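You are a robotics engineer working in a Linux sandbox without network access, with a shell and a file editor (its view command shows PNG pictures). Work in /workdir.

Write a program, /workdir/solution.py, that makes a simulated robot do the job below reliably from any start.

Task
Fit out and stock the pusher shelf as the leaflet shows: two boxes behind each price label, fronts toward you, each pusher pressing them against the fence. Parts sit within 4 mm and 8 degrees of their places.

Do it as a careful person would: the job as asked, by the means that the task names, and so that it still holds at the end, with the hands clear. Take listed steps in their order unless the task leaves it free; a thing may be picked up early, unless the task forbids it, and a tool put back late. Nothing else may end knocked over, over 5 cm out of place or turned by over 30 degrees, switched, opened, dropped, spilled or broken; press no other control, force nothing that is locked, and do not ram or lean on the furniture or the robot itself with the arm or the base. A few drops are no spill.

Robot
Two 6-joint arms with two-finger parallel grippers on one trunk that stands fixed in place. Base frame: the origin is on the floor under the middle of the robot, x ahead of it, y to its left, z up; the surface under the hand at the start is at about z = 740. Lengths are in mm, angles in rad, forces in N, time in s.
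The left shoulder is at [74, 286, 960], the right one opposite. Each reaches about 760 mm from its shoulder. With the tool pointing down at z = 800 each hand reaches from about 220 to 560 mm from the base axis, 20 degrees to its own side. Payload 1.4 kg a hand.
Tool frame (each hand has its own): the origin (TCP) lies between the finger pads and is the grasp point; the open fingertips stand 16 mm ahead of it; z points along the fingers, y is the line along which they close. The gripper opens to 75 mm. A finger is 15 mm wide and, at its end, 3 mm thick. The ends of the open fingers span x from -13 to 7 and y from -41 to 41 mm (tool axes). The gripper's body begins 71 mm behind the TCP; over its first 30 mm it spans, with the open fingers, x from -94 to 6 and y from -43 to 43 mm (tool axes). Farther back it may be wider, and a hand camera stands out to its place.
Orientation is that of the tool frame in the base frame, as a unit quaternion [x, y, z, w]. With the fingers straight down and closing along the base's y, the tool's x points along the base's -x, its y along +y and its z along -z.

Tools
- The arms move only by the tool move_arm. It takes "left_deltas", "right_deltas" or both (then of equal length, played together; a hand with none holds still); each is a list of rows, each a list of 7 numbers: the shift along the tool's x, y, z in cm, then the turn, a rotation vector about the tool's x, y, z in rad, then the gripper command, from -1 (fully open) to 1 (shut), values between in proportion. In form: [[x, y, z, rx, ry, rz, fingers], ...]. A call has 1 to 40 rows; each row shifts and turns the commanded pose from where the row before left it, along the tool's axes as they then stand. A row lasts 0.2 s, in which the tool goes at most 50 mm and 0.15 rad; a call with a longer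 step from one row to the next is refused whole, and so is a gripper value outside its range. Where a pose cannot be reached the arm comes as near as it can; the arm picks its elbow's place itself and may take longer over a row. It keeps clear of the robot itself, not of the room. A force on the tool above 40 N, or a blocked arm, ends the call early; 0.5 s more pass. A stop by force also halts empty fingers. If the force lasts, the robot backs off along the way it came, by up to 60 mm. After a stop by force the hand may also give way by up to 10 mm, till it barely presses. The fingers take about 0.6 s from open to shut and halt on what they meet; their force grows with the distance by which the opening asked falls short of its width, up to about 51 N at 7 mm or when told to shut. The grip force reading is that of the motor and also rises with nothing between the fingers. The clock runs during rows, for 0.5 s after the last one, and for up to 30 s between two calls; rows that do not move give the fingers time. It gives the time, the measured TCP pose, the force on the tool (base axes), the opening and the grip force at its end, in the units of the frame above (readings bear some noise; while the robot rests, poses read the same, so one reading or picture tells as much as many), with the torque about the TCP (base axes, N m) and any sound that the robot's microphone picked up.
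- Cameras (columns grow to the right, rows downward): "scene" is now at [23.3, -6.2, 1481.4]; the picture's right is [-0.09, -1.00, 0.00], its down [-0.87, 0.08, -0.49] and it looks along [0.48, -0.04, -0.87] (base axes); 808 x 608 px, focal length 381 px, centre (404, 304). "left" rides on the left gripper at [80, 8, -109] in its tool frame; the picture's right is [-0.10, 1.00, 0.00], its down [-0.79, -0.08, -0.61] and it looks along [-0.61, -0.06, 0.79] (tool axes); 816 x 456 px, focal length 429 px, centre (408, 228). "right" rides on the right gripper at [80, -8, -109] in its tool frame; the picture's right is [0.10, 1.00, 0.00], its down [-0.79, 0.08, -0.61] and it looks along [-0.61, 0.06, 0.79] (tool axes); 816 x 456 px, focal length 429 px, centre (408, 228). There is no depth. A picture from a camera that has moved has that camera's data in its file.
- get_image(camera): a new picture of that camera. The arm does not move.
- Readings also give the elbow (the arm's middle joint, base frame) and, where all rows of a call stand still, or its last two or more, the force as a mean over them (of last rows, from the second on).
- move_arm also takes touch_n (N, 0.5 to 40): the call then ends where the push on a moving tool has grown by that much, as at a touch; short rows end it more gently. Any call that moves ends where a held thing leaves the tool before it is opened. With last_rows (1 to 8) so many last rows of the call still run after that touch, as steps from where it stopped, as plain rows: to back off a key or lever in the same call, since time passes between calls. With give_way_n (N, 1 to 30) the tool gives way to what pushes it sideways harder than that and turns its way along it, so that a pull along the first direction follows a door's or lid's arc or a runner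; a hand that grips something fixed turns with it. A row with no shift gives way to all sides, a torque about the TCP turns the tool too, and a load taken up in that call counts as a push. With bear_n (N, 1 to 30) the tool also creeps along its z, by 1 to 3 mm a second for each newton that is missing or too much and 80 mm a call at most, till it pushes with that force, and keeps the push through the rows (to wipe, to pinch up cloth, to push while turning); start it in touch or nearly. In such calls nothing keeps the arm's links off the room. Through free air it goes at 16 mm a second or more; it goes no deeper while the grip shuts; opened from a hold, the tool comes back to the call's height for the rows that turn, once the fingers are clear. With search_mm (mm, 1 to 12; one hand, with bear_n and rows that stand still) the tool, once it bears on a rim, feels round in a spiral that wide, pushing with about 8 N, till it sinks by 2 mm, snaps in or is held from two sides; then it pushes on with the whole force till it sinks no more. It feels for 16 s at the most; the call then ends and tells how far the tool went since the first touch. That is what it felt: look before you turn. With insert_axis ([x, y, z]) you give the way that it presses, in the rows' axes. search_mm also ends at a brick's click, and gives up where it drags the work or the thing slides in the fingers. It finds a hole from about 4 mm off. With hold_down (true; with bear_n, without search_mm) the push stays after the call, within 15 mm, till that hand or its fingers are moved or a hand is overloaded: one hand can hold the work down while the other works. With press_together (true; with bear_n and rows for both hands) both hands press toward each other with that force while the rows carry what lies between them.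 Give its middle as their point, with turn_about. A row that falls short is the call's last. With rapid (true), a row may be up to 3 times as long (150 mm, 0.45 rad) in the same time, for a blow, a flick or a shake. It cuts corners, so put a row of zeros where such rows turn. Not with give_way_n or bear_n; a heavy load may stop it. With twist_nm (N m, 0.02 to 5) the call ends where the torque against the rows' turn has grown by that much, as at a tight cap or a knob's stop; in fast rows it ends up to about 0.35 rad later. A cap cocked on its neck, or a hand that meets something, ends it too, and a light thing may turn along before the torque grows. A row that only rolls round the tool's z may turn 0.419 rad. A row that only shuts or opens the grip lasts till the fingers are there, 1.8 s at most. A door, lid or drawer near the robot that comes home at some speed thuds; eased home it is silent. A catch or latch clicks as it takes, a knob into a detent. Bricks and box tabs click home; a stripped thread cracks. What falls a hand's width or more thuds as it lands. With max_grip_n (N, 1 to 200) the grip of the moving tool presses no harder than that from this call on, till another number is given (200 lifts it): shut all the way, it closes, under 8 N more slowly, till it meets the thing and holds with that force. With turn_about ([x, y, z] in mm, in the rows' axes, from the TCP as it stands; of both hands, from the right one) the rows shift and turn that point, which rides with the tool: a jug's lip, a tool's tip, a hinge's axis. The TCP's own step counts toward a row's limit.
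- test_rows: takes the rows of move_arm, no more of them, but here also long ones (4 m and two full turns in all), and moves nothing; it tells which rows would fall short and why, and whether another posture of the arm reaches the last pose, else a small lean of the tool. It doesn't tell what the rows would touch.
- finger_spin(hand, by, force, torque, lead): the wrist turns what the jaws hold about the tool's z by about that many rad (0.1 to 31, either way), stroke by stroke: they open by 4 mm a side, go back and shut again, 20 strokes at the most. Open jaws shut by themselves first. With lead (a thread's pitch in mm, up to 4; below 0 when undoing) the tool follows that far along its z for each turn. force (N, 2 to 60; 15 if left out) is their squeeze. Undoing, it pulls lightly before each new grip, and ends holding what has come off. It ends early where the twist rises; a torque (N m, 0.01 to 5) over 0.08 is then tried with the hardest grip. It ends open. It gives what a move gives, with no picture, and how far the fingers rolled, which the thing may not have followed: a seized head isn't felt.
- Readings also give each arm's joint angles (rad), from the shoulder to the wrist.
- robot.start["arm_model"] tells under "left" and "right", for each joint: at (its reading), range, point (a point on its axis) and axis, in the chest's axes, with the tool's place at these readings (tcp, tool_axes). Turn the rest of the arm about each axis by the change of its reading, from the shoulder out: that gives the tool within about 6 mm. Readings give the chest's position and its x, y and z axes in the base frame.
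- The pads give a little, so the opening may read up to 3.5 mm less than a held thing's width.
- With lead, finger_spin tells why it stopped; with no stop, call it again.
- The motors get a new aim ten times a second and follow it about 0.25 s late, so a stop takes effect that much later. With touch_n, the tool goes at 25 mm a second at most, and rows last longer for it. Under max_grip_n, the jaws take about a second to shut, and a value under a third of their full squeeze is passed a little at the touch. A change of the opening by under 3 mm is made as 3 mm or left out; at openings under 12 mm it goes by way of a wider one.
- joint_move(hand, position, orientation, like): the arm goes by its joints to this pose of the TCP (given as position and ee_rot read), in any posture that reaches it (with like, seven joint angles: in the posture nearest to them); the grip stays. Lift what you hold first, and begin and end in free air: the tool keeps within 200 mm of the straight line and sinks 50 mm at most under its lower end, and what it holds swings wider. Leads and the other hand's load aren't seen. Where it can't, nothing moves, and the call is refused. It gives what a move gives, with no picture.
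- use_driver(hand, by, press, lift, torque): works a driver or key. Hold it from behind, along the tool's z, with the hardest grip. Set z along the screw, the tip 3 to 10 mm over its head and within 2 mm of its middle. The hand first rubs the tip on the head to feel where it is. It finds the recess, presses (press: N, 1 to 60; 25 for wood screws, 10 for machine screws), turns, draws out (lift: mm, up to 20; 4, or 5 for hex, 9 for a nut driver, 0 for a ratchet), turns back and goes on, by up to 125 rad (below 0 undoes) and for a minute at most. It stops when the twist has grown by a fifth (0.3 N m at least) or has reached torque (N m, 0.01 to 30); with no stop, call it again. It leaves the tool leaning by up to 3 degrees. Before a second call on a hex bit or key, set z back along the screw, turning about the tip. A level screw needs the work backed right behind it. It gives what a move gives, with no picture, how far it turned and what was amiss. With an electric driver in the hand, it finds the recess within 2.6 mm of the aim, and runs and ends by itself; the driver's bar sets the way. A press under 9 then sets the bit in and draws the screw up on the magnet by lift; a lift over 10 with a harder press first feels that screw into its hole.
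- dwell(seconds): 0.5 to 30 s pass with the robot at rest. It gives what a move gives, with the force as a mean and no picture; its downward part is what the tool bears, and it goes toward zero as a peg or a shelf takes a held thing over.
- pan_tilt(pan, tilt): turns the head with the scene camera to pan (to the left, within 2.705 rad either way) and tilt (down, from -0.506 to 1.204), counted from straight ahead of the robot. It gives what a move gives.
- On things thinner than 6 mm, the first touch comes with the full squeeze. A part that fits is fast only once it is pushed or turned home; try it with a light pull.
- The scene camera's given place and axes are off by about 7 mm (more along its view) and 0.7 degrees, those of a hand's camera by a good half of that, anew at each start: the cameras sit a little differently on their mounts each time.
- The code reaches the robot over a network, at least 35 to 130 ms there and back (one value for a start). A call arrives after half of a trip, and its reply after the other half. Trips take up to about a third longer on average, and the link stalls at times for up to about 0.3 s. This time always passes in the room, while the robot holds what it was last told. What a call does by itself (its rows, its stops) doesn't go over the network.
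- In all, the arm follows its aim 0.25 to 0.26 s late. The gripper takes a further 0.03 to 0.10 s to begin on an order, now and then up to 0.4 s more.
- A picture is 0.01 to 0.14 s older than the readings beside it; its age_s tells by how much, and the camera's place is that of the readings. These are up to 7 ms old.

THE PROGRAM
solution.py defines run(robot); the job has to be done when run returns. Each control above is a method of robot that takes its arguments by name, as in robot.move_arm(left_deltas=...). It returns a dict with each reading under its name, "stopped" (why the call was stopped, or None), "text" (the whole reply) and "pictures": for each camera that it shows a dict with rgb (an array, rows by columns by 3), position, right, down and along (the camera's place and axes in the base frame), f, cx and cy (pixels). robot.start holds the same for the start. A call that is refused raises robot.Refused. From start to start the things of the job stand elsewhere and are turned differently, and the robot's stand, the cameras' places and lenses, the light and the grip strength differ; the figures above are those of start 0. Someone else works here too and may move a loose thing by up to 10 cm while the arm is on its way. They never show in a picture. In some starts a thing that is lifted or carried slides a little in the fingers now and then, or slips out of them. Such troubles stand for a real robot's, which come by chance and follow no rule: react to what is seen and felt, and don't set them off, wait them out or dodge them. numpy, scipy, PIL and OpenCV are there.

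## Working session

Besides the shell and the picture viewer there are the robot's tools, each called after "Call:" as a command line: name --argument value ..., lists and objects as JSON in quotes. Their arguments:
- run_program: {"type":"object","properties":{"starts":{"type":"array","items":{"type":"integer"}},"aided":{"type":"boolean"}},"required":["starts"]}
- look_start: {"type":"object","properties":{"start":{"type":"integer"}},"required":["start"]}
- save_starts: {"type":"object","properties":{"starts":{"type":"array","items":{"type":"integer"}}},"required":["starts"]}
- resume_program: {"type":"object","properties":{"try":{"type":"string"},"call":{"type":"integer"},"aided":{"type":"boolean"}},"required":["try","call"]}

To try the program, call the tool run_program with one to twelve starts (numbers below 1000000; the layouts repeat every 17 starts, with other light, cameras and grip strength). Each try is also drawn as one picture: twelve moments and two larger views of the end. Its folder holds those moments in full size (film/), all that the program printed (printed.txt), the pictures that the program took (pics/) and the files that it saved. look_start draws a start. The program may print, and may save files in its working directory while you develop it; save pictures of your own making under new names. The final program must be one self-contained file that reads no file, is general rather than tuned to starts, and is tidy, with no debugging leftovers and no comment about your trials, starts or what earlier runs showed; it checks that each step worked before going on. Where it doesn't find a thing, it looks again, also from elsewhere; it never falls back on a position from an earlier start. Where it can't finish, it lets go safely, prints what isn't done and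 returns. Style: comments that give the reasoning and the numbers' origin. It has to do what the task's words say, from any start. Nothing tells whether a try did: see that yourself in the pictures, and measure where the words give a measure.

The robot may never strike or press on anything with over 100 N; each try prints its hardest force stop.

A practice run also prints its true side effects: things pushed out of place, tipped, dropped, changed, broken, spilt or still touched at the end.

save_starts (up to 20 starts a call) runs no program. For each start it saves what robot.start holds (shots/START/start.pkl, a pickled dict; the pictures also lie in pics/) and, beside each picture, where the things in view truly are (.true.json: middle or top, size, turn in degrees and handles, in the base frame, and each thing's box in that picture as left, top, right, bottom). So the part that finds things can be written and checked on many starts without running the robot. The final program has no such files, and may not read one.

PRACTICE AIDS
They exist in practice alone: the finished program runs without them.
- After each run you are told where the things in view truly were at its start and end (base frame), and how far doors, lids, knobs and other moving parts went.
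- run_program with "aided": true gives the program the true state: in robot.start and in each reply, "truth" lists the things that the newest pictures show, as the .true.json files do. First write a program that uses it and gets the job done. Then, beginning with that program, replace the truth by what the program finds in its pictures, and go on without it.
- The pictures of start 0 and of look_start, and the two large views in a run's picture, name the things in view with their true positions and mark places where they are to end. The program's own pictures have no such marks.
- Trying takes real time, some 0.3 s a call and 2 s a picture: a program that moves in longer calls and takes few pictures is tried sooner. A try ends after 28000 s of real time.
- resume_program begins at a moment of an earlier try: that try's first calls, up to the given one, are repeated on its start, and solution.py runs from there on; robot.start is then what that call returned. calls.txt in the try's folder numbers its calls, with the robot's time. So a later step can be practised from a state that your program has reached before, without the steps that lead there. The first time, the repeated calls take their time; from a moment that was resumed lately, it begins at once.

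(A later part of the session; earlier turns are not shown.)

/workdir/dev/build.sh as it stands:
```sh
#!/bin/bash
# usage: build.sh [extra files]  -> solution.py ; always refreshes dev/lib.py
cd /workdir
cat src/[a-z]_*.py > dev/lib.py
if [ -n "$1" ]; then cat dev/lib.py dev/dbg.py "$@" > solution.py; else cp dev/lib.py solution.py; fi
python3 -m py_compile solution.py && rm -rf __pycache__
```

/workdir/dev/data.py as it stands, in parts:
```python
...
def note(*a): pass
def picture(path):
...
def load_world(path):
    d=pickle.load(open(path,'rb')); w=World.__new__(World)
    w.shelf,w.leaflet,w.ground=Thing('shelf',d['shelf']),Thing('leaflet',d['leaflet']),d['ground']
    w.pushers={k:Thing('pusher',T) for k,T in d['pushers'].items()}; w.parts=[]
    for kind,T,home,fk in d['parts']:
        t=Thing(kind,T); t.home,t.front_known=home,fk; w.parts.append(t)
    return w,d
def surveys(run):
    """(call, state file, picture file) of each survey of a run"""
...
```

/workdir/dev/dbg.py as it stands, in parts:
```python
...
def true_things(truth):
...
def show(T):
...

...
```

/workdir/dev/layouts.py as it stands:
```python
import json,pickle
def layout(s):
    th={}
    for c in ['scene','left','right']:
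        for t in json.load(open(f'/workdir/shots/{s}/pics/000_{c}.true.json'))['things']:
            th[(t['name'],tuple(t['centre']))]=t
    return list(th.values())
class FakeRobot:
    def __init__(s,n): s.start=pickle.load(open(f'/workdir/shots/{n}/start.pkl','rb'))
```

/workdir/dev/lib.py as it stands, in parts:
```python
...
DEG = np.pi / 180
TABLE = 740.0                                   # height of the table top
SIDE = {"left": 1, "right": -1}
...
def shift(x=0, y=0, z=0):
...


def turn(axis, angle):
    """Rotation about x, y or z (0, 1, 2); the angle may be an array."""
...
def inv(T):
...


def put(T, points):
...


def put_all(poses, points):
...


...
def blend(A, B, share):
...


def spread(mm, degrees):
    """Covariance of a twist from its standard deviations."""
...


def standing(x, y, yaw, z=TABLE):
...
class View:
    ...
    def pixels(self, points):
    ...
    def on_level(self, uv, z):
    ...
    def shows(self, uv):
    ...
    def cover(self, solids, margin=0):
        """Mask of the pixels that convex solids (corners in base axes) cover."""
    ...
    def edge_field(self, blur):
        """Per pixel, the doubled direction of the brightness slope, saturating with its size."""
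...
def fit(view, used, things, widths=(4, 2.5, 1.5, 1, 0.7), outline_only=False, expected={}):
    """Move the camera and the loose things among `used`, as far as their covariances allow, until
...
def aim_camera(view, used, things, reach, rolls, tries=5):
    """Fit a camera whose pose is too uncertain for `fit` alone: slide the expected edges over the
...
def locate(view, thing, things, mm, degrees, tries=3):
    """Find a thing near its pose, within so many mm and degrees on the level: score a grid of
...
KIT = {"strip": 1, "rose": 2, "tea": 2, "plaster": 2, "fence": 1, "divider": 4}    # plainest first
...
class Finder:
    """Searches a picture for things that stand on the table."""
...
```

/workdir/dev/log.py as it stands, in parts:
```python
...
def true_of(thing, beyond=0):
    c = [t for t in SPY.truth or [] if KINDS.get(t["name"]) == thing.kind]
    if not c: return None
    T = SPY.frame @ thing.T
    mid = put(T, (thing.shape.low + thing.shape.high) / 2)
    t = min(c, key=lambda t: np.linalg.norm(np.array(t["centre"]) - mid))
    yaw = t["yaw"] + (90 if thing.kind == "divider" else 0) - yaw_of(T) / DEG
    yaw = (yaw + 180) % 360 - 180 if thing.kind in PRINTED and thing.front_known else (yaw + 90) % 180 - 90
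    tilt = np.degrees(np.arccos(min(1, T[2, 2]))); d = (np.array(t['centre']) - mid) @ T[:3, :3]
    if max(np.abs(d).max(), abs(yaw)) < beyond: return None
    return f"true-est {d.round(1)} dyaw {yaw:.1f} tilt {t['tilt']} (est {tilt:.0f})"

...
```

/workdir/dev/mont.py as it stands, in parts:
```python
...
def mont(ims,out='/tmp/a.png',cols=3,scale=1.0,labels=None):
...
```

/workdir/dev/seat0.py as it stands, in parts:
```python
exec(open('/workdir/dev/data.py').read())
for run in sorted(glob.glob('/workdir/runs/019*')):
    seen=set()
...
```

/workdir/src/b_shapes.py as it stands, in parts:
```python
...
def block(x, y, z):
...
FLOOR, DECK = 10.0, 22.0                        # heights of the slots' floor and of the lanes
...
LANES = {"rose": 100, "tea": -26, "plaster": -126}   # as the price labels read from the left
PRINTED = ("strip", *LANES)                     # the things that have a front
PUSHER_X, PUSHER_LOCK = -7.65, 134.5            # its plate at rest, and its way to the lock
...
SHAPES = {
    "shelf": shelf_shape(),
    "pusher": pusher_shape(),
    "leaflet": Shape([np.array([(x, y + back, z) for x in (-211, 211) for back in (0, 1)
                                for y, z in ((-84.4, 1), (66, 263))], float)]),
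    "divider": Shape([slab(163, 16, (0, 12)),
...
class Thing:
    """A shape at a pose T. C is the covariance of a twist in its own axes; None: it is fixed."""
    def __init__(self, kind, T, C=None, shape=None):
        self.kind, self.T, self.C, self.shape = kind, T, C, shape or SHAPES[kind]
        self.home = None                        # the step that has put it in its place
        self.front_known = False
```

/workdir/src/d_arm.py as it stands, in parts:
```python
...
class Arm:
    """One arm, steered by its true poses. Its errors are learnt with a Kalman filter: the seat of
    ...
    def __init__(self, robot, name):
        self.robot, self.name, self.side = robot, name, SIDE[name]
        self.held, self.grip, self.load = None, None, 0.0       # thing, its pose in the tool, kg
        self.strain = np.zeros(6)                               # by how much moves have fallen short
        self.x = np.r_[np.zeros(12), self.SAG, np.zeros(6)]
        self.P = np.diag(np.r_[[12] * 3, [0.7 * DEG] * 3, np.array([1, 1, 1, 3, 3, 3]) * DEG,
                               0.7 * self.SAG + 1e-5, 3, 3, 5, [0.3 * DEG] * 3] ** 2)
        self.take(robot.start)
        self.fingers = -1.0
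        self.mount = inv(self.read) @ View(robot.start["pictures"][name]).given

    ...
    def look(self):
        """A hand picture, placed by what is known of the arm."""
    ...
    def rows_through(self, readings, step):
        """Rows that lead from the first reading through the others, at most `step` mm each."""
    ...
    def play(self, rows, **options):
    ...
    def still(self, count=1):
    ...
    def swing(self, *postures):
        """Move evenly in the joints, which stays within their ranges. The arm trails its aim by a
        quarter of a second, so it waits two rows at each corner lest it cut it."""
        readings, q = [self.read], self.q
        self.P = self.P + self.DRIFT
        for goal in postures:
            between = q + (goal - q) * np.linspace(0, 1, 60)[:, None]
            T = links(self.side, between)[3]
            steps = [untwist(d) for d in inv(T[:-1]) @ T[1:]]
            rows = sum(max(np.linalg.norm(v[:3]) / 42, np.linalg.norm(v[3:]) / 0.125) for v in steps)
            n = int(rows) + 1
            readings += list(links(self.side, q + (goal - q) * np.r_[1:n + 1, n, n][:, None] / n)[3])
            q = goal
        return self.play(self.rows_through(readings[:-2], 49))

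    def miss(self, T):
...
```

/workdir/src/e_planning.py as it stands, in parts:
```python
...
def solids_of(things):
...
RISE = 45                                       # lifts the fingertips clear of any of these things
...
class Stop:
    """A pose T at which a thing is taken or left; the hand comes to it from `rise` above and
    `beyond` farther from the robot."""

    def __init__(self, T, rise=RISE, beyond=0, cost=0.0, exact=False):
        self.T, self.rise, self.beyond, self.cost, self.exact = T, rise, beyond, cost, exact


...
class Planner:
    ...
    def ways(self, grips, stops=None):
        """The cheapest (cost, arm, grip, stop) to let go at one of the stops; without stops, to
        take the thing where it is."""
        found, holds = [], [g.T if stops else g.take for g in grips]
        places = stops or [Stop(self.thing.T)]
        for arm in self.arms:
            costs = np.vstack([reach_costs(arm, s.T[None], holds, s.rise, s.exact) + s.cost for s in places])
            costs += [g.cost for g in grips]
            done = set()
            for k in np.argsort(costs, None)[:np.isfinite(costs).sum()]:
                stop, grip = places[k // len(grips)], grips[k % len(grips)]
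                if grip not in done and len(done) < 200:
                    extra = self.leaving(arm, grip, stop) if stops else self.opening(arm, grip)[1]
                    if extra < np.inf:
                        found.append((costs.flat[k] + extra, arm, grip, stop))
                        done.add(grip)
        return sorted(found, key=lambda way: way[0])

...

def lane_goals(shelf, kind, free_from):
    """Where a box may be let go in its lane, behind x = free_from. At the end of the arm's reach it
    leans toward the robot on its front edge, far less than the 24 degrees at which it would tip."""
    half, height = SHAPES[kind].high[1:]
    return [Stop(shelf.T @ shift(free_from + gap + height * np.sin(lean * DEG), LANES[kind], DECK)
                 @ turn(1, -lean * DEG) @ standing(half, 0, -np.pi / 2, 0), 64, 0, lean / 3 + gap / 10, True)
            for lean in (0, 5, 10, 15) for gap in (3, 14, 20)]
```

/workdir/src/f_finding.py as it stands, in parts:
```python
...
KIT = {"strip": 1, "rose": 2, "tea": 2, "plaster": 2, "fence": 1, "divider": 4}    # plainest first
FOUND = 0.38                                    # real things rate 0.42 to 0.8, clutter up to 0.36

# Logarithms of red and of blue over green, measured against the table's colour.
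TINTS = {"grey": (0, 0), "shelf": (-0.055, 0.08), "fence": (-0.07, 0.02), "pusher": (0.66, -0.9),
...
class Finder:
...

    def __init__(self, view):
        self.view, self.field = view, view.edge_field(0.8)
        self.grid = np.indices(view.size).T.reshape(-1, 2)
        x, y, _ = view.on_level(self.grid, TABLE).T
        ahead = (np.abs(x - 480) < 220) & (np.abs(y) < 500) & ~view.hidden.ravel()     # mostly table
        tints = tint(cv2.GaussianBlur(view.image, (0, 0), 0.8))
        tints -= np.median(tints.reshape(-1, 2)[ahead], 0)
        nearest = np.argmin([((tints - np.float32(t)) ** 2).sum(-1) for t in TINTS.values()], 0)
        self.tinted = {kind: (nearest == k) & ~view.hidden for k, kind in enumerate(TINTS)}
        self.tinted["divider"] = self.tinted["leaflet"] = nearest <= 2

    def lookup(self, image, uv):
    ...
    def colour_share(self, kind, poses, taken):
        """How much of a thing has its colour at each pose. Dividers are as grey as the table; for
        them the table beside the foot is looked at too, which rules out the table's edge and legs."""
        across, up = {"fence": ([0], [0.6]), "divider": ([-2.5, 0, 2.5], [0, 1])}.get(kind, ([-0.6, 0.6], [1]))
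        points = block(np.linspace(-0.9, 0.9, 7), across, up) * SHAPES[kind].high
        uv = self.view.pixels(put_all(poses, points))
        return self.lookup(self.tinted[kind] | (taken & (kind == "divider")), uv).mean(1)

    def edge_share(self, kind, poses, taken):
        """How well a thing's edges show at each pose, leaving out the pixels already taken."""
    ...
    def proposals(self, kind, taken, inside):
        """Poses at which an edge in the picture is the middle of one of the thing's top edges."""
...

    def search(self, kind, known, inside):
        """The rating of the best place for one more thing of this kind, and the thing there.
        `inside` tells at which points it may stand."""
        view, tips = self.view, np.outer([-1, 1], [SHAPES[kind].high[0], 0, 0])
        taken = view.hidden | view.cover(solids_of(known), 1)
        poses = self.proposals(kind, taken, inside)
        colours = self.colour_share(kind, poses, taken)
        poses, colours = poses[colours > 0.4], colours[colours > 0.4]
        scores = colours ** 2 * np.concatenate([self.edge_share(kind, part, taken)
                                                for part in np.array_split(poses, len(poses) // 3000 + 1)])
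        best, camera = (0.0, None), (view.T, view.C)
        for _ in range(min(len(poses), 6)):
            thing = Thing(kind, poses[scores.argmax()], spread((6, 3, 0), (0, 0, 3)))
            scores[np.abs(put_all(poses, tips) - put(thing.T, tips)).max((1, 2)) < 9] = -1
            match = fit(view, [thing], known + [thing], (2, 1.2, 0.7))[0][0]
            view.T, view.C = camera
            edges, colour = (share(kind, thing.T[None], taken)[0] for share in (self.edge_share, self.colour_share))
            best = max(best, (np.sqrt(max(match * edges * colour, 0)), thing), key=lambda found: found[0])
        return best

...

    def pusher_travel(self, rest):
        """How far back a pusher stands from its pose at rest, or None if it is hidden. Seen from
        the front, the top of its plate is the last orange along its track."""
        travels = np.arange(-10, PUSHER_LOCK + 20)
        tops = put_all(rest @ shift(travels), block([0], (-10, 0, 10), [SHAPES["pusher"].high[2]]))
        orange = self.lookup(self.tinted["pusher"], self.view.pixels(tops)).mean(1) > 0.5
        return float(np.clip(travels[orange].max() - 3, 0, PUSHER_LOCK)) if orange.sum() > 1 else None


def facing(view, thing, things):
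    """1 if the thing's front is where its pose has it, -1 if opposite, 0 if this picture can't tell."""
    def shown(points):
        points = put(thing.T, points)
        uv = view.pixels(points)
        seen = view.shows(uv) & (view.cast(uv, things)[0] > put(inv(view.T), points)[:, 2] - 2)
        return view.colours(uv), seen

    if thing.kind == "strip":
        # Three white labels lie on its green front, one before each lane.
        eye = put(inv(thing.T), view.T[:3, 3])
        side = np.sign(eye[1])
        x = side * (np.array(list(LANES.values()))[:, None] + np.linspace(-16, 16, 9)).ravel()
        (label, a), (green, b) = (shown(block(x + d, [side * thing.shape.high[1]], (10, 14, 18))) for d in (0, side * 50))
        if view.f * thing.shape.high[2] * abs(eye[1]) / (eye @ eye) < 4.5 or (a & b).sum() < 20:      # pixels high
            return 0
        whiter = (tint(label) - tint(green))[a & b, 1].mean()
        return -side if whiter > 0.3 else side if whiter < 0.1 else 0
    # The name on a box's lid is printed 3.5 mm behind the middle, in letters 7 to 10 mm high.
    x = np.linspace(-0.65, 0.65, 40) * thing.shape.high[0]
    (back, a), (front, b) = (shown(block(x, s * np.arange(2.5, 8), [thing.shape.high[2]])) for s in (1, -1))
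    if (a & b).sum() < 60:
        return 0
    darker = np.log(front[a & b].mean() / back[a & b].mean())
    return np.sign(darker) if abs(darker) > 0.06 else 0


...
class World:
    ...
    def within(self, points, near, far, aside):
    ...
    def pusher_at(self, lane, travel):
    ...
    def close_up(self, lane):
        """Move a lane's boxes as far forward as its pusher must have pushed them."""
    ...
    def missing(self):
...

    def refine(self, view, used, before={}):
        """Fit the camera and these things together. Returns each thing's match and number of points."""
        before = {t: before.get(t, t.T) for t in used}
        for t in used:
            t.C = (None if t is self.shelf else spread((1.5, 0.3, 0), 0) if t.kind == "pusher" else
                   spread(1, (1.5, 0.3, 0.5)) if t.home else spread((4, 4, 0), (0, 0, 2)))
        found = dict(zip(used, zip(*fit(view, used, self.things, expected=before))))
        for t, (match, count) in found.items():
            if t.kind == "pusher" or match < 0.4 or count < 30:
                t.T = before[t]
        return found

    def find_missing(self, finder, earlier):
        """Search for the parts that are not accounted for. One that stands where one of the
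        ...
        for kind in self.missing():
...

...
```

View /tmp/a.png

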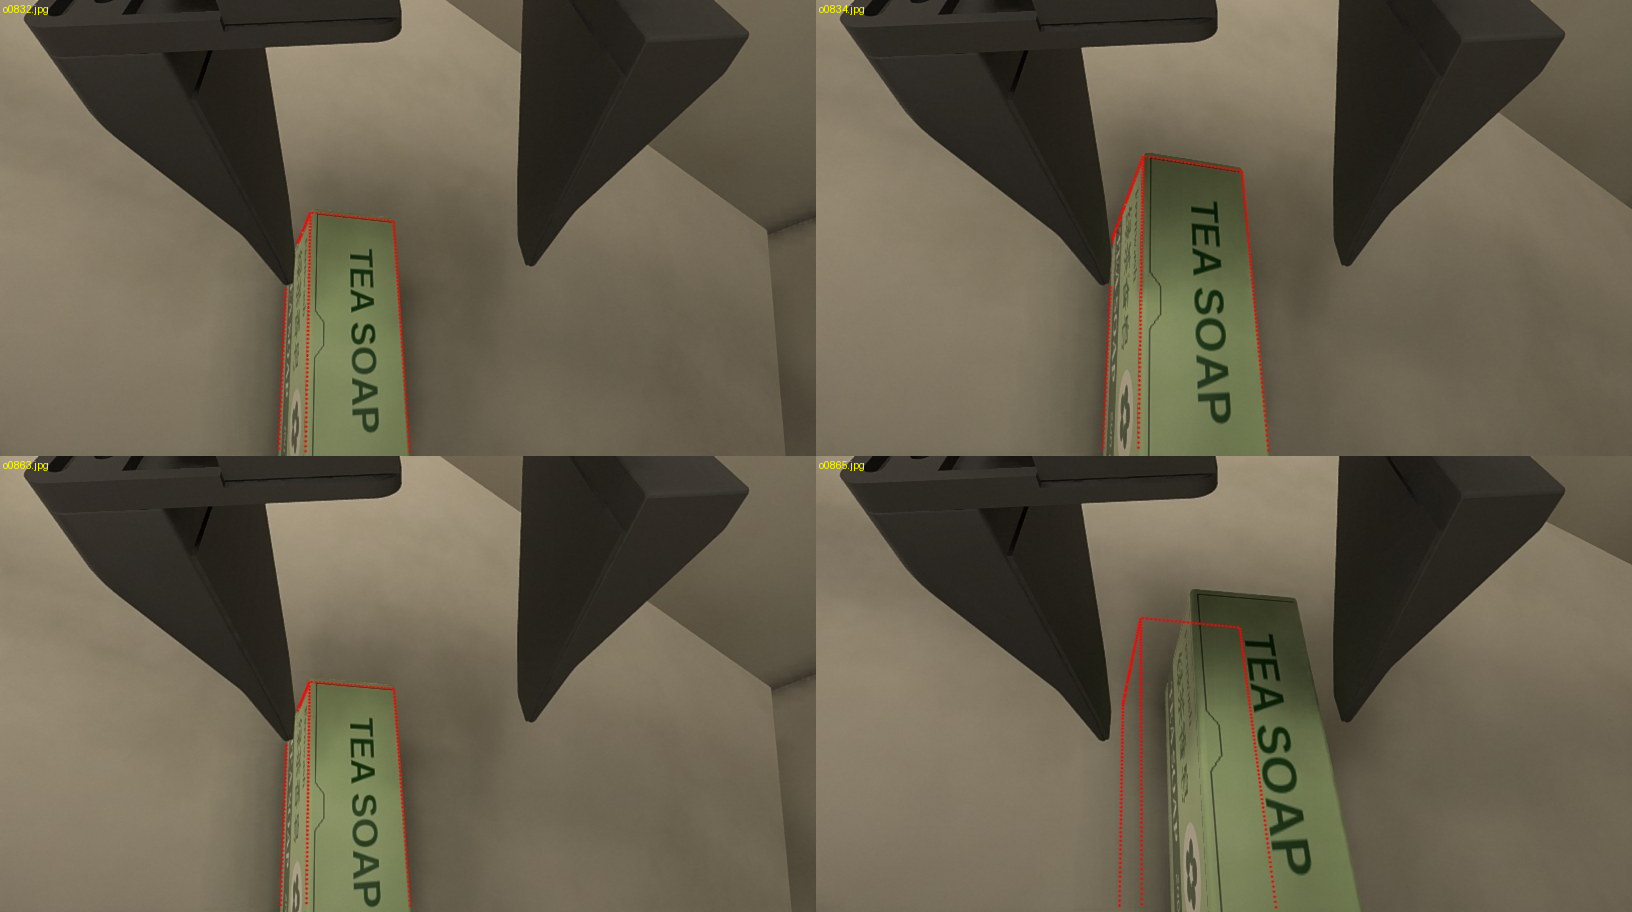

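```bash
cd /workdir; python3 - <<'E'
import re
def sub(f,a,b,n=1):
    s=open(f).read(); assert s.count(a)>=1,(f,a); open(f,'w').write(s.replace(a,b) if n==0 else s.replace(a,b,n))
sub('src/b_shapes.py','''        self.front_known = False''','''        self.inspected = False                  # whether a hand's camera has confirmed place and front''')
sub('src/d_arm.py','''        return self.play(self.rows_through(readings[:-2], 49))
''','''        return self.play(self.rows_through(readings[:-2], 49)) or self.rest()

    def rest(self):
        """Wait until the tool stands still: after a swing the joints may still be catching up."""
        for _ in range(6):
            before = self.read
            if self.play(self.still()) or np.abs(self.read - before).max() < 0.5:
                break
            note("   RESTING", np.abs(self.read - before).max())
        return self.stopped
''')
sub('src/d_arm.py','''        self.strain = np.zeros(6)                               # by how''','''        self.mishaps = collections.Counter()                    # per grip, so that retries vary
        self.strain = np.zeros(6)                               # by how''')
sub('src/e_planning.py','costs += [g.cost for g in grips]','costs += [g.cost + arm.mishaps[g] for g in grips]')
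sub('src/e_planning.py','''    `beyond` farther from the robot."""

    def __init__(self, T, rise=RISE, beyond=0, cost=0.0, exact=False):
        self.T, self.rise, self.beyond, self.cost, self.exact = T, rise, beyond, cost, exact''','''    `beyond` farther from the robot. A box is slid on from there to `end`."""

    def __init__(self, T, rise=RISE, beyond=0, cost=0.0, exact=False, end=None):
        self.T, self.rise, self.beyond, self.cost, self.exact, self.end = T, rise, beyond, cost, exact, end''')
s=open('src/e_planning.py').read()
s=s[:s.index('def lane_goals')]+'''def lane_goals(shelf, kind, front):
    """Where a box may be lowered into its lane, to end with its front at x = front. At the end of
    the arm's reach it leans toward the robot, far less than the 24 degrees at which it would tip."""
    half, height = SHAPES[kind].high[1:]

    def at(gap, lean):
        return (shelf.T @ shift(front + gap + height * np.sin(lean * DEG), LANES[kind], DECK)
                @ turn(1, -lean * DEG) @ standing(half, 0, -np.pi / 2, 0))

    return [Stop(at(gap, lean), 64, 0, lean / 3 + gap / 10, True, at(0, 0))
            for lean in (0, 5, 10, 15) for gap in (0, 6, 17)]
'''
open('src/e_planning.py','w').write(s)

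f='src/f_finding.py'
s=open(f).read()
a=s.index('    def search(self'); b=s.index('    def pusher_travel')
s=s[:a]+'''    def rate(self, thing, known, taken):
        """Fit a thing to the picture, and rate it by its edges and its colour."""
        view, camera = self.view, (self.view.T, self.view.C)
        thing.C, view.C = spread((6, 3, 0), (0, 0, 3)), spread(0.3, 0.05)
        match = fit(view, [thing], known + [thing], (2, 1.2, 0.7))[0][0]
        view.T, view.C = camera
        edges, colour = (share(thing.kind, thing.T[None], taken)[0] for share in (self.edge_share, self.colour_share))
        return np.sqrt(max(match * edges * colour, 0))

    def search(self, kind, known, inside, earlier=()):
        """The rating of the best place for one more thing of this kind, and the thing there.
        `inside` tells at which points it may stand. One of the `earlier` things may come back,
        with a bonus for being where it was."""
        view, tips = self.view, np.outer([-1, 1], [SHAPES[kind].high[0], 0, 0])
        taken = view.hidden | view.cover(solids_of(known), 1)
        poses = self.proposals(kind, taken, inside)
        colours = self.colour_share(kind, poses, taken)
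        poses, colours = poses[colours > 0.4], colours[colours > 0.4]
        scores = colours ** 2 * np.concatenate([self.edge_share(kind, part, taken)
                                                for part in np.array_split(poses, len(poses) // 3000 + 1)])
        found = [(self.rate(Thing(kind, old.T), known, taken) + UNMOVED, old) for old in earlier]
        for _ in range(min(len(poses), 6)):
            thing = Thing(kind, poses[scores.argmax()])
            scores[np.abs(put_all(poses, tips) - put(thing.T, tips)).max((1, 2)) < 9] = -1
            found.append((self.rate(thing, known, taken), thing))
        return max(found, key=lambda rated: rated[0], default=(0.0, None))

    def shelf(self):
        """The shelf, from its three orange pushers, or None. A wooden floor has their colour too."""
        _, _, stats, centres = cv2.connectedComponentsWithStats(
            cv2.morphologyEx(self.tinted["pusher"].astype(np.uint8), cv2.MORPH_OPEN, np.ones((5, 5))))
        points = self.view.on_level(centres[1:][np.argsort(-stats[1:, cv2.CC_STAT_AREA])], TABLE + 58)
        points = points[(np.abs(points[:, :2] - [480, 0]) < [230, 450]).all(1)][:12]
        ys = np.array(list(LANES.values()))
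        for left, middle, right in itertools.permutations(points, 3):
            T = standing(*middle[:2], np.arctan2(*(left - right)[1::-1]) - np.pi / 2) @ shift(-PUSHER_X, -ys[1])
            if np.abs(put(T, block([PUSHER_X], ys, [58])) - [left, middle, right]).max() < 12:
                shelf = Thing("shelf", T)
                if locate(self.view, shelf, [shelf], 12, 3)[0] > 0.45:
                    return Thing("shelf", shelf.T)
        return None

'''+s[b:]
s=s.replace('''clutter up to 0.36
''','''clutter up to 0.36
UNMOVED = 0.1                                   # bonus of the place at which a thing was before
''')
s=s.replace('''        # Three white labels lie on its green front, one before each lane.
''','''        # Three white labels lie on its green front, one before each lane. They fade at a glancing angle.
''')
s=s.replace('''        if view.f * thing.shape.high[2] * abs(eye[1]) / (eye @ eye) < 4.5 or (a & b).sum() < 20:      # pixels high
''','''        if abs(eye[1]) < 0.3 * np.linalg.norm(eye) or (a & b).sum() < 20:
''')
a=s.index('    def find_missing')
s=s[:a]+'''    def find_missing(self, finder, earlier=()):
        """Search a picture for the parts that are not accounted for."""
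        for kind in self.missing():
            rating, thing = finder.search(kind, self.things, lambda p: self.within(p, -260, 320, 640),
                                          [t for t in earlier if t.kind == kind and t not in self.parts])
            note("   found", kind, rating, thing in earlier)
            if rating > FOUND:
                self.parts.append(thing)

    def check_front(self, view, thing):
        """Turn a thing's pose round if its print shows it to be wrong. Returns what `facing` does."""
        sign = facing(view, thing, self.things) if thing.kind in PRINTED else 1
        if sign < 0:
            thing.T = thing.T @ turn(2, np.pi)
        return sign

    def survey(self, finder):
        """Bring everything up to date from a picture of the head camera."""
        earlier, self.parts = [t for t in self.parts if not t.home], [t for t in self.parts if t.home]
        aim_camera(finder.view, [self.shelf, self.leaflet], self.things + earlier, 12, [0], 2)
        for lane, pusher in self.pushers.items():
            travel = finder.pusher_travel(self.pusher_at(lane, 0))
            if travel is not None:
                pusher.T = self.pusher_at(lane, PUSHER_LOCK if travel > PUSHER_LOCK - 8 else travel * (travel > 8))
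            self.close_up(lane)
        self.find_missing(finder, earlier)
        self.refine(finder.view, self.things)
        # What this picture doesn't show is still in the way until a closer look says otherwise.
        for thing in earlier:
            if thing not in self.parts and thing.kind in self.missing():
                thing.inspected = False
                self.parts.append(thing)

    def note_ground(self, thing):
        ground = np.vstack([self.ground, put(thing.T, thing.shape.corners)[:, :2]])
        self.ground = ground[ConvexHull(ground).vertices]
'''
s=s.replace('''        for t in used:
            t.C = (None if t is self.shelf else spread((1.5, 0.3, 0), 0) if t.kind == "pusher" else
                   spread(1, (1.5, 0.3, 0.5)) if t.home else spread((4, 4, 0), (0, 0, 2)))
''','''        for t in used:
            t.C = (None if t is self.shelf else spread((1.5, 0.3, 0), 0) if t.kind == "pusher" else
                   spread(1, (1.5, 0.3, 0.5)) if t.home else
                   spread((4, 4, 0), (0, 0, 2)) / (9 if t.inspected and t is not wanted else 1))
''').replace('''    def refine(self, view, used, before={}):
        """Fit the camera and these things together. Returns each thing's match and number of points."""
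        before = {t: before.get(t, t.T) for t in used}
''','''    def refine(self, view, used, wanted=None, reach=9):
        """Fit the camera and these things together, the wanted one after a search within `reach`.
        Returns each thing's match and number of points."""
        before = {t: t.T for t in used}
        if wanted:
            locate(view, wanted, self.things, reach, reach / 2.5)
            before[wanted] = blend(before[wanted], wanted.T, reach > 9)
''')
open(f,'w').write(s)
E
grep -n "def rate" -A9 src/f_finding.py | head -12
```

```text
86:    def rate(self, thing, known, taken):
87-        """Fit a thing to the picture, and rate it by its edges and its colour."""
88-        view, camera = self.view, (self.view.T, self.view.C)
89-        thing.C, view.C = spread((6, 3, 0), (0, 0, 3)), spread(0.3, 0.05)
90-        match = fit(view, [thing], known + [thing], (2, 1.2, 0.7))[0][0]
91-        view.T, view.C = camera
92-        edges, colour = (share(thing.kind, thing.T[None], taken)[0] for share in (self.edge_share, self.colour_share))
93-        return np.sqrt(max(match * edges * colour, 0))
94-
95-    def search(self, kind, known, inside, earlier=()):
```

```bash
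cd /workdir; python3 - <<'E'
s=open('dev/log.py').read()
s=s.replace("thing.front_known","thing.inspected").replace("t.front_known","t.inspected")
open('dev/log.py','w').write(s)
s=open('dev/data.py').read()
s=s.replace("t.front_known","t.inspected")
s+='''
class Replay:
    def __init__(s,n): s.start=FakeRobot(n).start; s.pic=None
    def get_image(s,camera): return {'pictures':{camera:s.pic}}
def load_arms(d,n):
    r=Replay(n%17); arms=[Arm(r,k) for k in SIDE]
    for a,st in zip(arms,d['arms']): a.__dict__.update({k:v for k,v in st.items() if k!='mishaps'})
    return r,arms
'''
open('dev/data.py','w').write(s)
E
dev/build.sh dev/log.py; cat > dev/sidetest.py <<'E'
exec(open('/workdir/dev/data.py').read())
rng=np.random.default_rng(0); R=[]
runs=[r for r in sorted(glob.glob('/workdir/runs/019*')+glob.glob('/workdir/runs/020*')) if len(surveys(r))>1][int(sys.argv[1])::2]
for run in runs:
    n=int(run.split('start')[1]); w,d=load_world(surveys(run)[1][1]); r,arms=load_arms(d,n)
    F=inv(d['frame']); parts=true_things(layout(n%17))
    for t in parts: t.T=F@t.T; t.inspected=True
    w.parts=parts; true={t:t.T for t in parts}
    for p in [p for p in sorted(glob.glob(run+'/pics/*.png'))[4:] if 'scene' not in p][:12]:
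        a=arms['right' in p]; a.opening=75; a.load=0; r.pic=picture(p); v=a.look()
        f=w.refine(v,[t for t in w.things if t is not w.leaflet])
        for t in parts: t.T=true[t]
        if f[w.shelf][0]<.4: continue
        finder=None
        for t in parts:
            eye=put(inv(t.T),v.T[:3,3]); s=abs(eye[1])/np.linalg.norm(eye)
            if not(.35<s<.85) or v.shows(v.pixels(put(t.T,t.shape.corners))).mean()<.7 or np.linalg.norm(eye)>450: continue
            if t.kind in LANES and rng.random()<.6: continue
            t.T=true[t]@standing(rng.uniform(-22,22),rng.uniform(-8,8),rng.uniform(-4,4)*DEG,0); T0=t.T
            t0=time.time(); m,c=locate(v,t,w.things,25,6); e1=show(inv(true[t])@t.T); t1=time.time()
            finder=finder or Finder(v); t.T=T0
            rt,u=finder.search(t.kind,[k for k in w.things if k is not t],lambda p:np.linalg.norm(p[:,:2]-T0[:2,3],axis=1)<150)
            e2=show(inv(true[t])@u.T) if u else np.full(6,99.)
            t.T=true[t]; R.append((t.kind,m,abs(e1[:2]).max(),rt,abs(e2[:2]).max(),t1-t0,time.time()-t1))
            if R[-1][2]>4 or R[-1][4]>4: print(run[-12:],p[-14:],t.kind,f's{s:.2f} loc {m:.2f}',e1[[0,1,5]],f'find {rt:.2f}',e2[[0,1]])
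for k in KIT:
    A=np.array([r[1:] for r in R if r[0]==k])
    if len(A): print(k,len(A),'loc bad',(A[:,1]>4).sum(),'m5%',np.percentile(A[A[:,1]<4,0],5).round(2),'find bad',(A[:,3]>4).sum(),'r5%',np.percentile(A[A[:,3]<4,2],5).round(2) if (A[:,3]<4).any() else 0,A[:,4:].mean(0))
E
(OMP_NUM_THREADS=1 python3 dev/sidetest.py 0 > /tmp/s0.txt 2>&1 &  OMP_NUM_THREADS=1 python3 dev/sidetest.py 1 > /tmp/s1.txt 2>&1; wait); tail -n 32 /tmp/s0.txt; tail -n 6 /tmp/s1.txt
```

```text
/019_start17 /038_right.png strip s0.49 loc 0.69 [-0.3 -0.5 -0.4] find 0.45 [27.3 -0.7]
/019_start19 /036_right.png divider s0.47 loc 0.18 [16.1 27.8 -2.4] find 0.21 [25.5 -0.2]
/020_start35 /029_right.png fence s0.44 loc 0.47 [ 0.1 -0.5 -0.1] find 0.37 [-68.8  -0.4]
/020_start35 /038_right.png divider s0.53 loc 0.42 [ 0.5 -0.2  0.5] find 0.14 [115.2  28.5]
/020_start37 s/015_left.png fence s0.53 loc 0.45 [-2.8  0.7  0.3] find 0.22 [-48.8   0.3]
/020_start41 s/015_left.png strip s0.57 loc 0.51 [ 0.4 -0.1  0.3] find 0.35 [41.3 -0.4]
strip 2 loc bad 0 m5% 0.52 find bad 2 r5% 0 [0.17 0.4 ]
rose 1 loc bad 0 m5% 0.52 find bad 0 r5% 0.54 [0.13 1.41]
fence 5 loc bad 0 m5% 0.39 find bad 2 r5% 0.26 [0.36 0.37]
divider 5 loc bad 1 m5% 0.42 find bad 2 r5% 0.47 [0.15 0.67]
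/020_start40 s/015_left.png fence s0.52 loc 0.65 [ 0.2 -0.4  0.2] find 0.07 [-142.7   -0.3]
/020_start40 /032_right.png fence s0.50 loc 0.55 [ 0.7 -0.3  0.3] find 0.20 [-86.   -0.5]
strip 4 loc bad 0 m5% 0.63 find bad 2 r5% 0.57 [0.18 0.39]
tea 1 loc bad 0 m5% 0.48 find bad 1 r5% 0 [0.15 0.94]
fence 7 loc bad 1 m5% 0.55 find bad 6 r5% 0.32 [0.38 0.34]
divider 3 loc bad 0 m5% 0.5 find bad 2 r5% 0.53 [0.15 0.9 ]
```

```bash
cd /workdir; python3 - <<'E'
def sub(f,a,b,n=1):
    s=open(f).read(); assert s.count(a)>=1,(f,a); open(f,'w').write(s.replace(a,b) if n==0 else s.replace(a,b,n))
f='src/f_finding.py'
sub(f,'''    def __init__(self, view):
        self.view, self.field = view, view.edge_field(0.8)
''','''    def __init__(self, view):
        # Edges are blurred to 1.6 mm on the table, which is about the steps of the search.
        self.view, self.field = view, view.edge_field(max(0.8, 1.4 * view.f / (view.T[2, 3] - TABLE)))
        view.hidden[[0, -1]] = view.hidden[:, [0, -1]] = True   # stands for all outside the picture
''')
sub(f,'''        return self.lookup(self.tinted[kind] | (taken & (kind == "divider")), uv).mean(1)
''','''        shown = ~self.lookup(self.view.hidden, uv)
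        right = self.lookup(self.tinted[kind] | (taken & (kind == "divider")), uv)
        return (right & shown).sum(1) / np.maximum(shown.sum(1), 0.7 * len(points))
''')
sub('dev/sidetest.py','if not(.35<s<.85) or','if s<.25 or')
sub('dev/sidetest.py','np.linalg.norm(eye)>450','np.linalg.norm(eye)>560')
sub('dev/sidetest.py','[:12]','[:22]')
sub('dev/sidetest.py',"a.opening=75;","a.opening=75;")
sub('dev/sidetest.py',"if 'scene' not in p][:22]","if 'scene' not in p][:13]")
E
dev/build.sh dev/log.py;(OMP_NUM_THREADS=1 python3 dev/sidetest.py 0 > /tmp/s0.txt 2>&1 &  OMP_NUM_THREADS=1 python3 dev/sidetest.py 1 > /tmp/s1.txt 2>&1; wait); tail -n 30 /tmp/s0.txt; tail -n 6 /tmp/s1.txt
```

```text
/019_start17 s/017_left.png fence s0.43 loc 0.51 [ 9.1  0.4 -0.3] find 0.39 [-0.3  0.4]
/019_start17 /031_right.png fence s0.32 loc 0.45 [ 2.5  0.6 -0.3] find 0.21 [89.5  0.1]
/019_start17 /038_right.png strip s0.49 loc 0.69 [-0.3 -0.5 -0.4] find 0.45 [-62.4  -0. ]
/019_start19 s/008_left.png divider s0.81 loc 0.73 [ 0.6 -0.3 -0.1] find 0.15 [-103.1   33.4]
/019_start19 s/009_left.png divider s0.81 loc 0.73 [ 0.6 -0.4 -0.1] find 0.15 [-103.3   34.9]
/019_start19 s/017_left.png rose s0.43 loc 0.40 [-0.6 -0.1 -0.5] find 0.21 [45.1 41.3]
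/019_start19 /036_right.png divider s0.47 loc 0.55 [ 0.6 -0.5  0.2] find 0.11 [22.4 34.1]
/019_start25 /030_right.png divider s0.89 loc 0.62 [-0.2  0.5  0.6] find 0.15 [ -7.8 118. ]
/019_start25 /030_right.png divider s0.91 loc 0.36 [-0.  2. -3.] find 0.19 [-112.8  -92.5]
/020_start35 s/018_left.png divider s0.84 loc 0.56 [ 0.2  0.6 -0.2] find 0.18 [-33.3   5.8]
/020_start35 /029_right.png fence s0.44 loc 0.46 [ 4.1 -0.4 -0.2] find 0.37 [ 0.1 -0.5]
/020_start35 /032_right.png divider s0.33 loc 0.49 [ 0.3 -0.2  0.2] find 0.12 [-4.  19.3]
/020_start35 /038_right.png divider s0.53 loc 0.40 [ 0.6 -0.3  0.4] find 0.12 [  8.5 144.9]
/020_start37 s/015_left.png fence s0.53 loc 0.43 [-19.7   0.5   0.3] find 0.19 [-88.2   0.1]
/020_start37 /029_right.png fence s0.33 loc 0.36 [-0.   0.2  0.4] find 0.12 [132.2   1.1]
/020_start37 /045_right.png divider s0.47 loc 0.46 [-0.6 -0.9  0.1] find 0.11 [ -23.7 -116. ]
/020_start39 s/015_left.png divider s0.93 loc 0.51 [-2.9  3.4  2.9] find 0.14 [ 36.6 133.5]
/020_start39 s/015_left.png fence s0.47 loc 0.42 [-0.3  1.5  0. ] find 0.00 [99. 99.]
/020_start39 s/018_left.png tea s0.79 loc 0.51 [ 2.5 -5.8 -0.8] find 0.42 [ 2.7 -6. ]
/020_start39 /025_right.png rose s0.45 loc 0.49 [-1.9  1.7 -0.7] find 0.21 [-42.4  45.2]
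/020_start39 /026_right.png rose s0.45 loc 0.49 [-1.9  1.6 -0.7] find 0.22 [-43.   45.5]
/020_start39 /029_right.png strip s0.57 loc 0.56 [ 0.2 -0.4  0.2] find 0.36 [39.4 -0.6]
/020_start39 /044_right.png divider s0.34 loc 0.22 [-0.1  0.1  0.2] find 0.11 [ 39.6 -39.3]
/020_start41 s/015_left.png divider s0.91 loc 0.52 [-0.1  1.5 -0. ] find 0.15 [88.5 81.5]
/020_start41 s/015_left.png strip s0.57 loc 0.52 [ 0.4 -0.2  0.3] find 0.35 [41.1 -0.4]
strip 4 loc bad 0 m5% 0.52 find bad 3 r5% 0.57 [0.16 0.42]
rose 6 loc bad 0 m5% 0.42 find bad 3 r5% 0.31 [0.1  0.52]
tea 4 loc bad 1 m5% 0.48 find bad 1 r5% 0.36 [0.14 0.68]
fence 8 loc bad 3 m5% 0.34 find bad 4 r5% 0.23 [0.27 0.24]
divider 20 loc bad 0 m5% 0.36 find bad 12 r5% 0.35 [0.13 0.73]
/020_start40 /032_right.png strip s0.50 loc 0.70 [ 6.1 -0.4 -0.2] find 0.45 [-0.1 -0.2]
strip 7 loc bad 1 m5% 0.55 find bad 5 r5% 0.46 [0.15 0.54]
rose 4 loc bad 0 m5% 0.37 find bad 1 r5% 0.31 [0.13 0.57]
tea 3 loc bad 0 m5% 0.45 find bad 1 r5% 0.21 [0.12 0.72]
fence 8 loc bad 0 m5% 0.49 find bad 7 r5% 0.31 [0.3  0.29]
divider 12 loc bad 0 m5% 0.53 find bad 7 r5% 0.38 [0.14 0.86]
```

```bash
cd /workdir; cat > /tmp/t.py <<'E'
exec(open('/workdir/dev/data.py').read())
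ims=[]
for run,p in [('019_start19','008_left'),('020_start35','018_left'),('020_start39','025_right'),('019_start17','038_right')]:
    run='/workdir/runs/'+run; p=run+'/pics/'+p+'.png'
    n=int(run.split('start')[1]); w,d=load_world(surveys(run)[1][1]); r,arms=load_arms(d,n)
    F=inv(d['frame']); parts=true_things(layout(n%17))
    for t in parts: t.T=F@t.T; t.inspected=True
    w.parts=parts
    a=arms['right' in p]; a.opening=75; a.load=0; r.pic=picture(p); v=a.look()
    f=w.refine(v,[t for t in w.things if t is not w.leaflet]); fi=Finder(v)
    for t in parts:
        if f[t][1]>60:
            taken=v.hidden|v.cover(solids_of([k for k in w.things if k is not t]),1)
            print(t.kind,np.round(f[t],2),'edge',fi.edge_share(t.kind,t.T[None],taken),'col',fi.colour_share(t.kind,t.T[None],taken))
    im=v.rgb.copy()
    for k,c in dict(shelf=(0,0,255),fence=(0,255,255),pusher=(255,128,0),rose=(255,0,128),tea=(128,255,0),plaster=(100,100,255),strip=(0,128,0)).items(): im[fi.tinted[k]]=c
    ims+=[Image.fromarray(v.rgb[::-1,::-1]),Image.fromarray(im[::-1,::-1])]; print()
mont(ims,cols=4,scale=.5)
E
OMP_NUM_THREADS=1 python3 /tmp/t.py
```

```text
divider [  0.67 100.  ] edge [0.33] col [1.]
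fence [  0.71 253.  ] edge [0.3] col [0.61]
tea [ 0.48 73.  ] edge [0.16] col [0.31]
strip [  0.69 152.  ] edge [0.4] col [0.92]

divider [  0.56 107.  ] edge [0.2] col [1.]
fence [  0.46 213.  ] edge [0.15] col [0.41]
strip [ 0.5 91. ] edge [0.25] col [0.41]

divider [  0.65 132.  ] edge [0.31] col [1.]
fence [ 0.44 81.  ] edge [0.04] col [0.2]
rose [  0.46 105.  ] edge [0.2] col [1.]

divider [  0.66 107.  ] edge [0.29] col [0.61]
divider [  0.6 110. ] edge [0.24] col [0.78]
fence [  0.51 314.  ] edge [0.36] col [0.6]
strip [  0.69 160.  ] edge [0.66] col [0.92]
```

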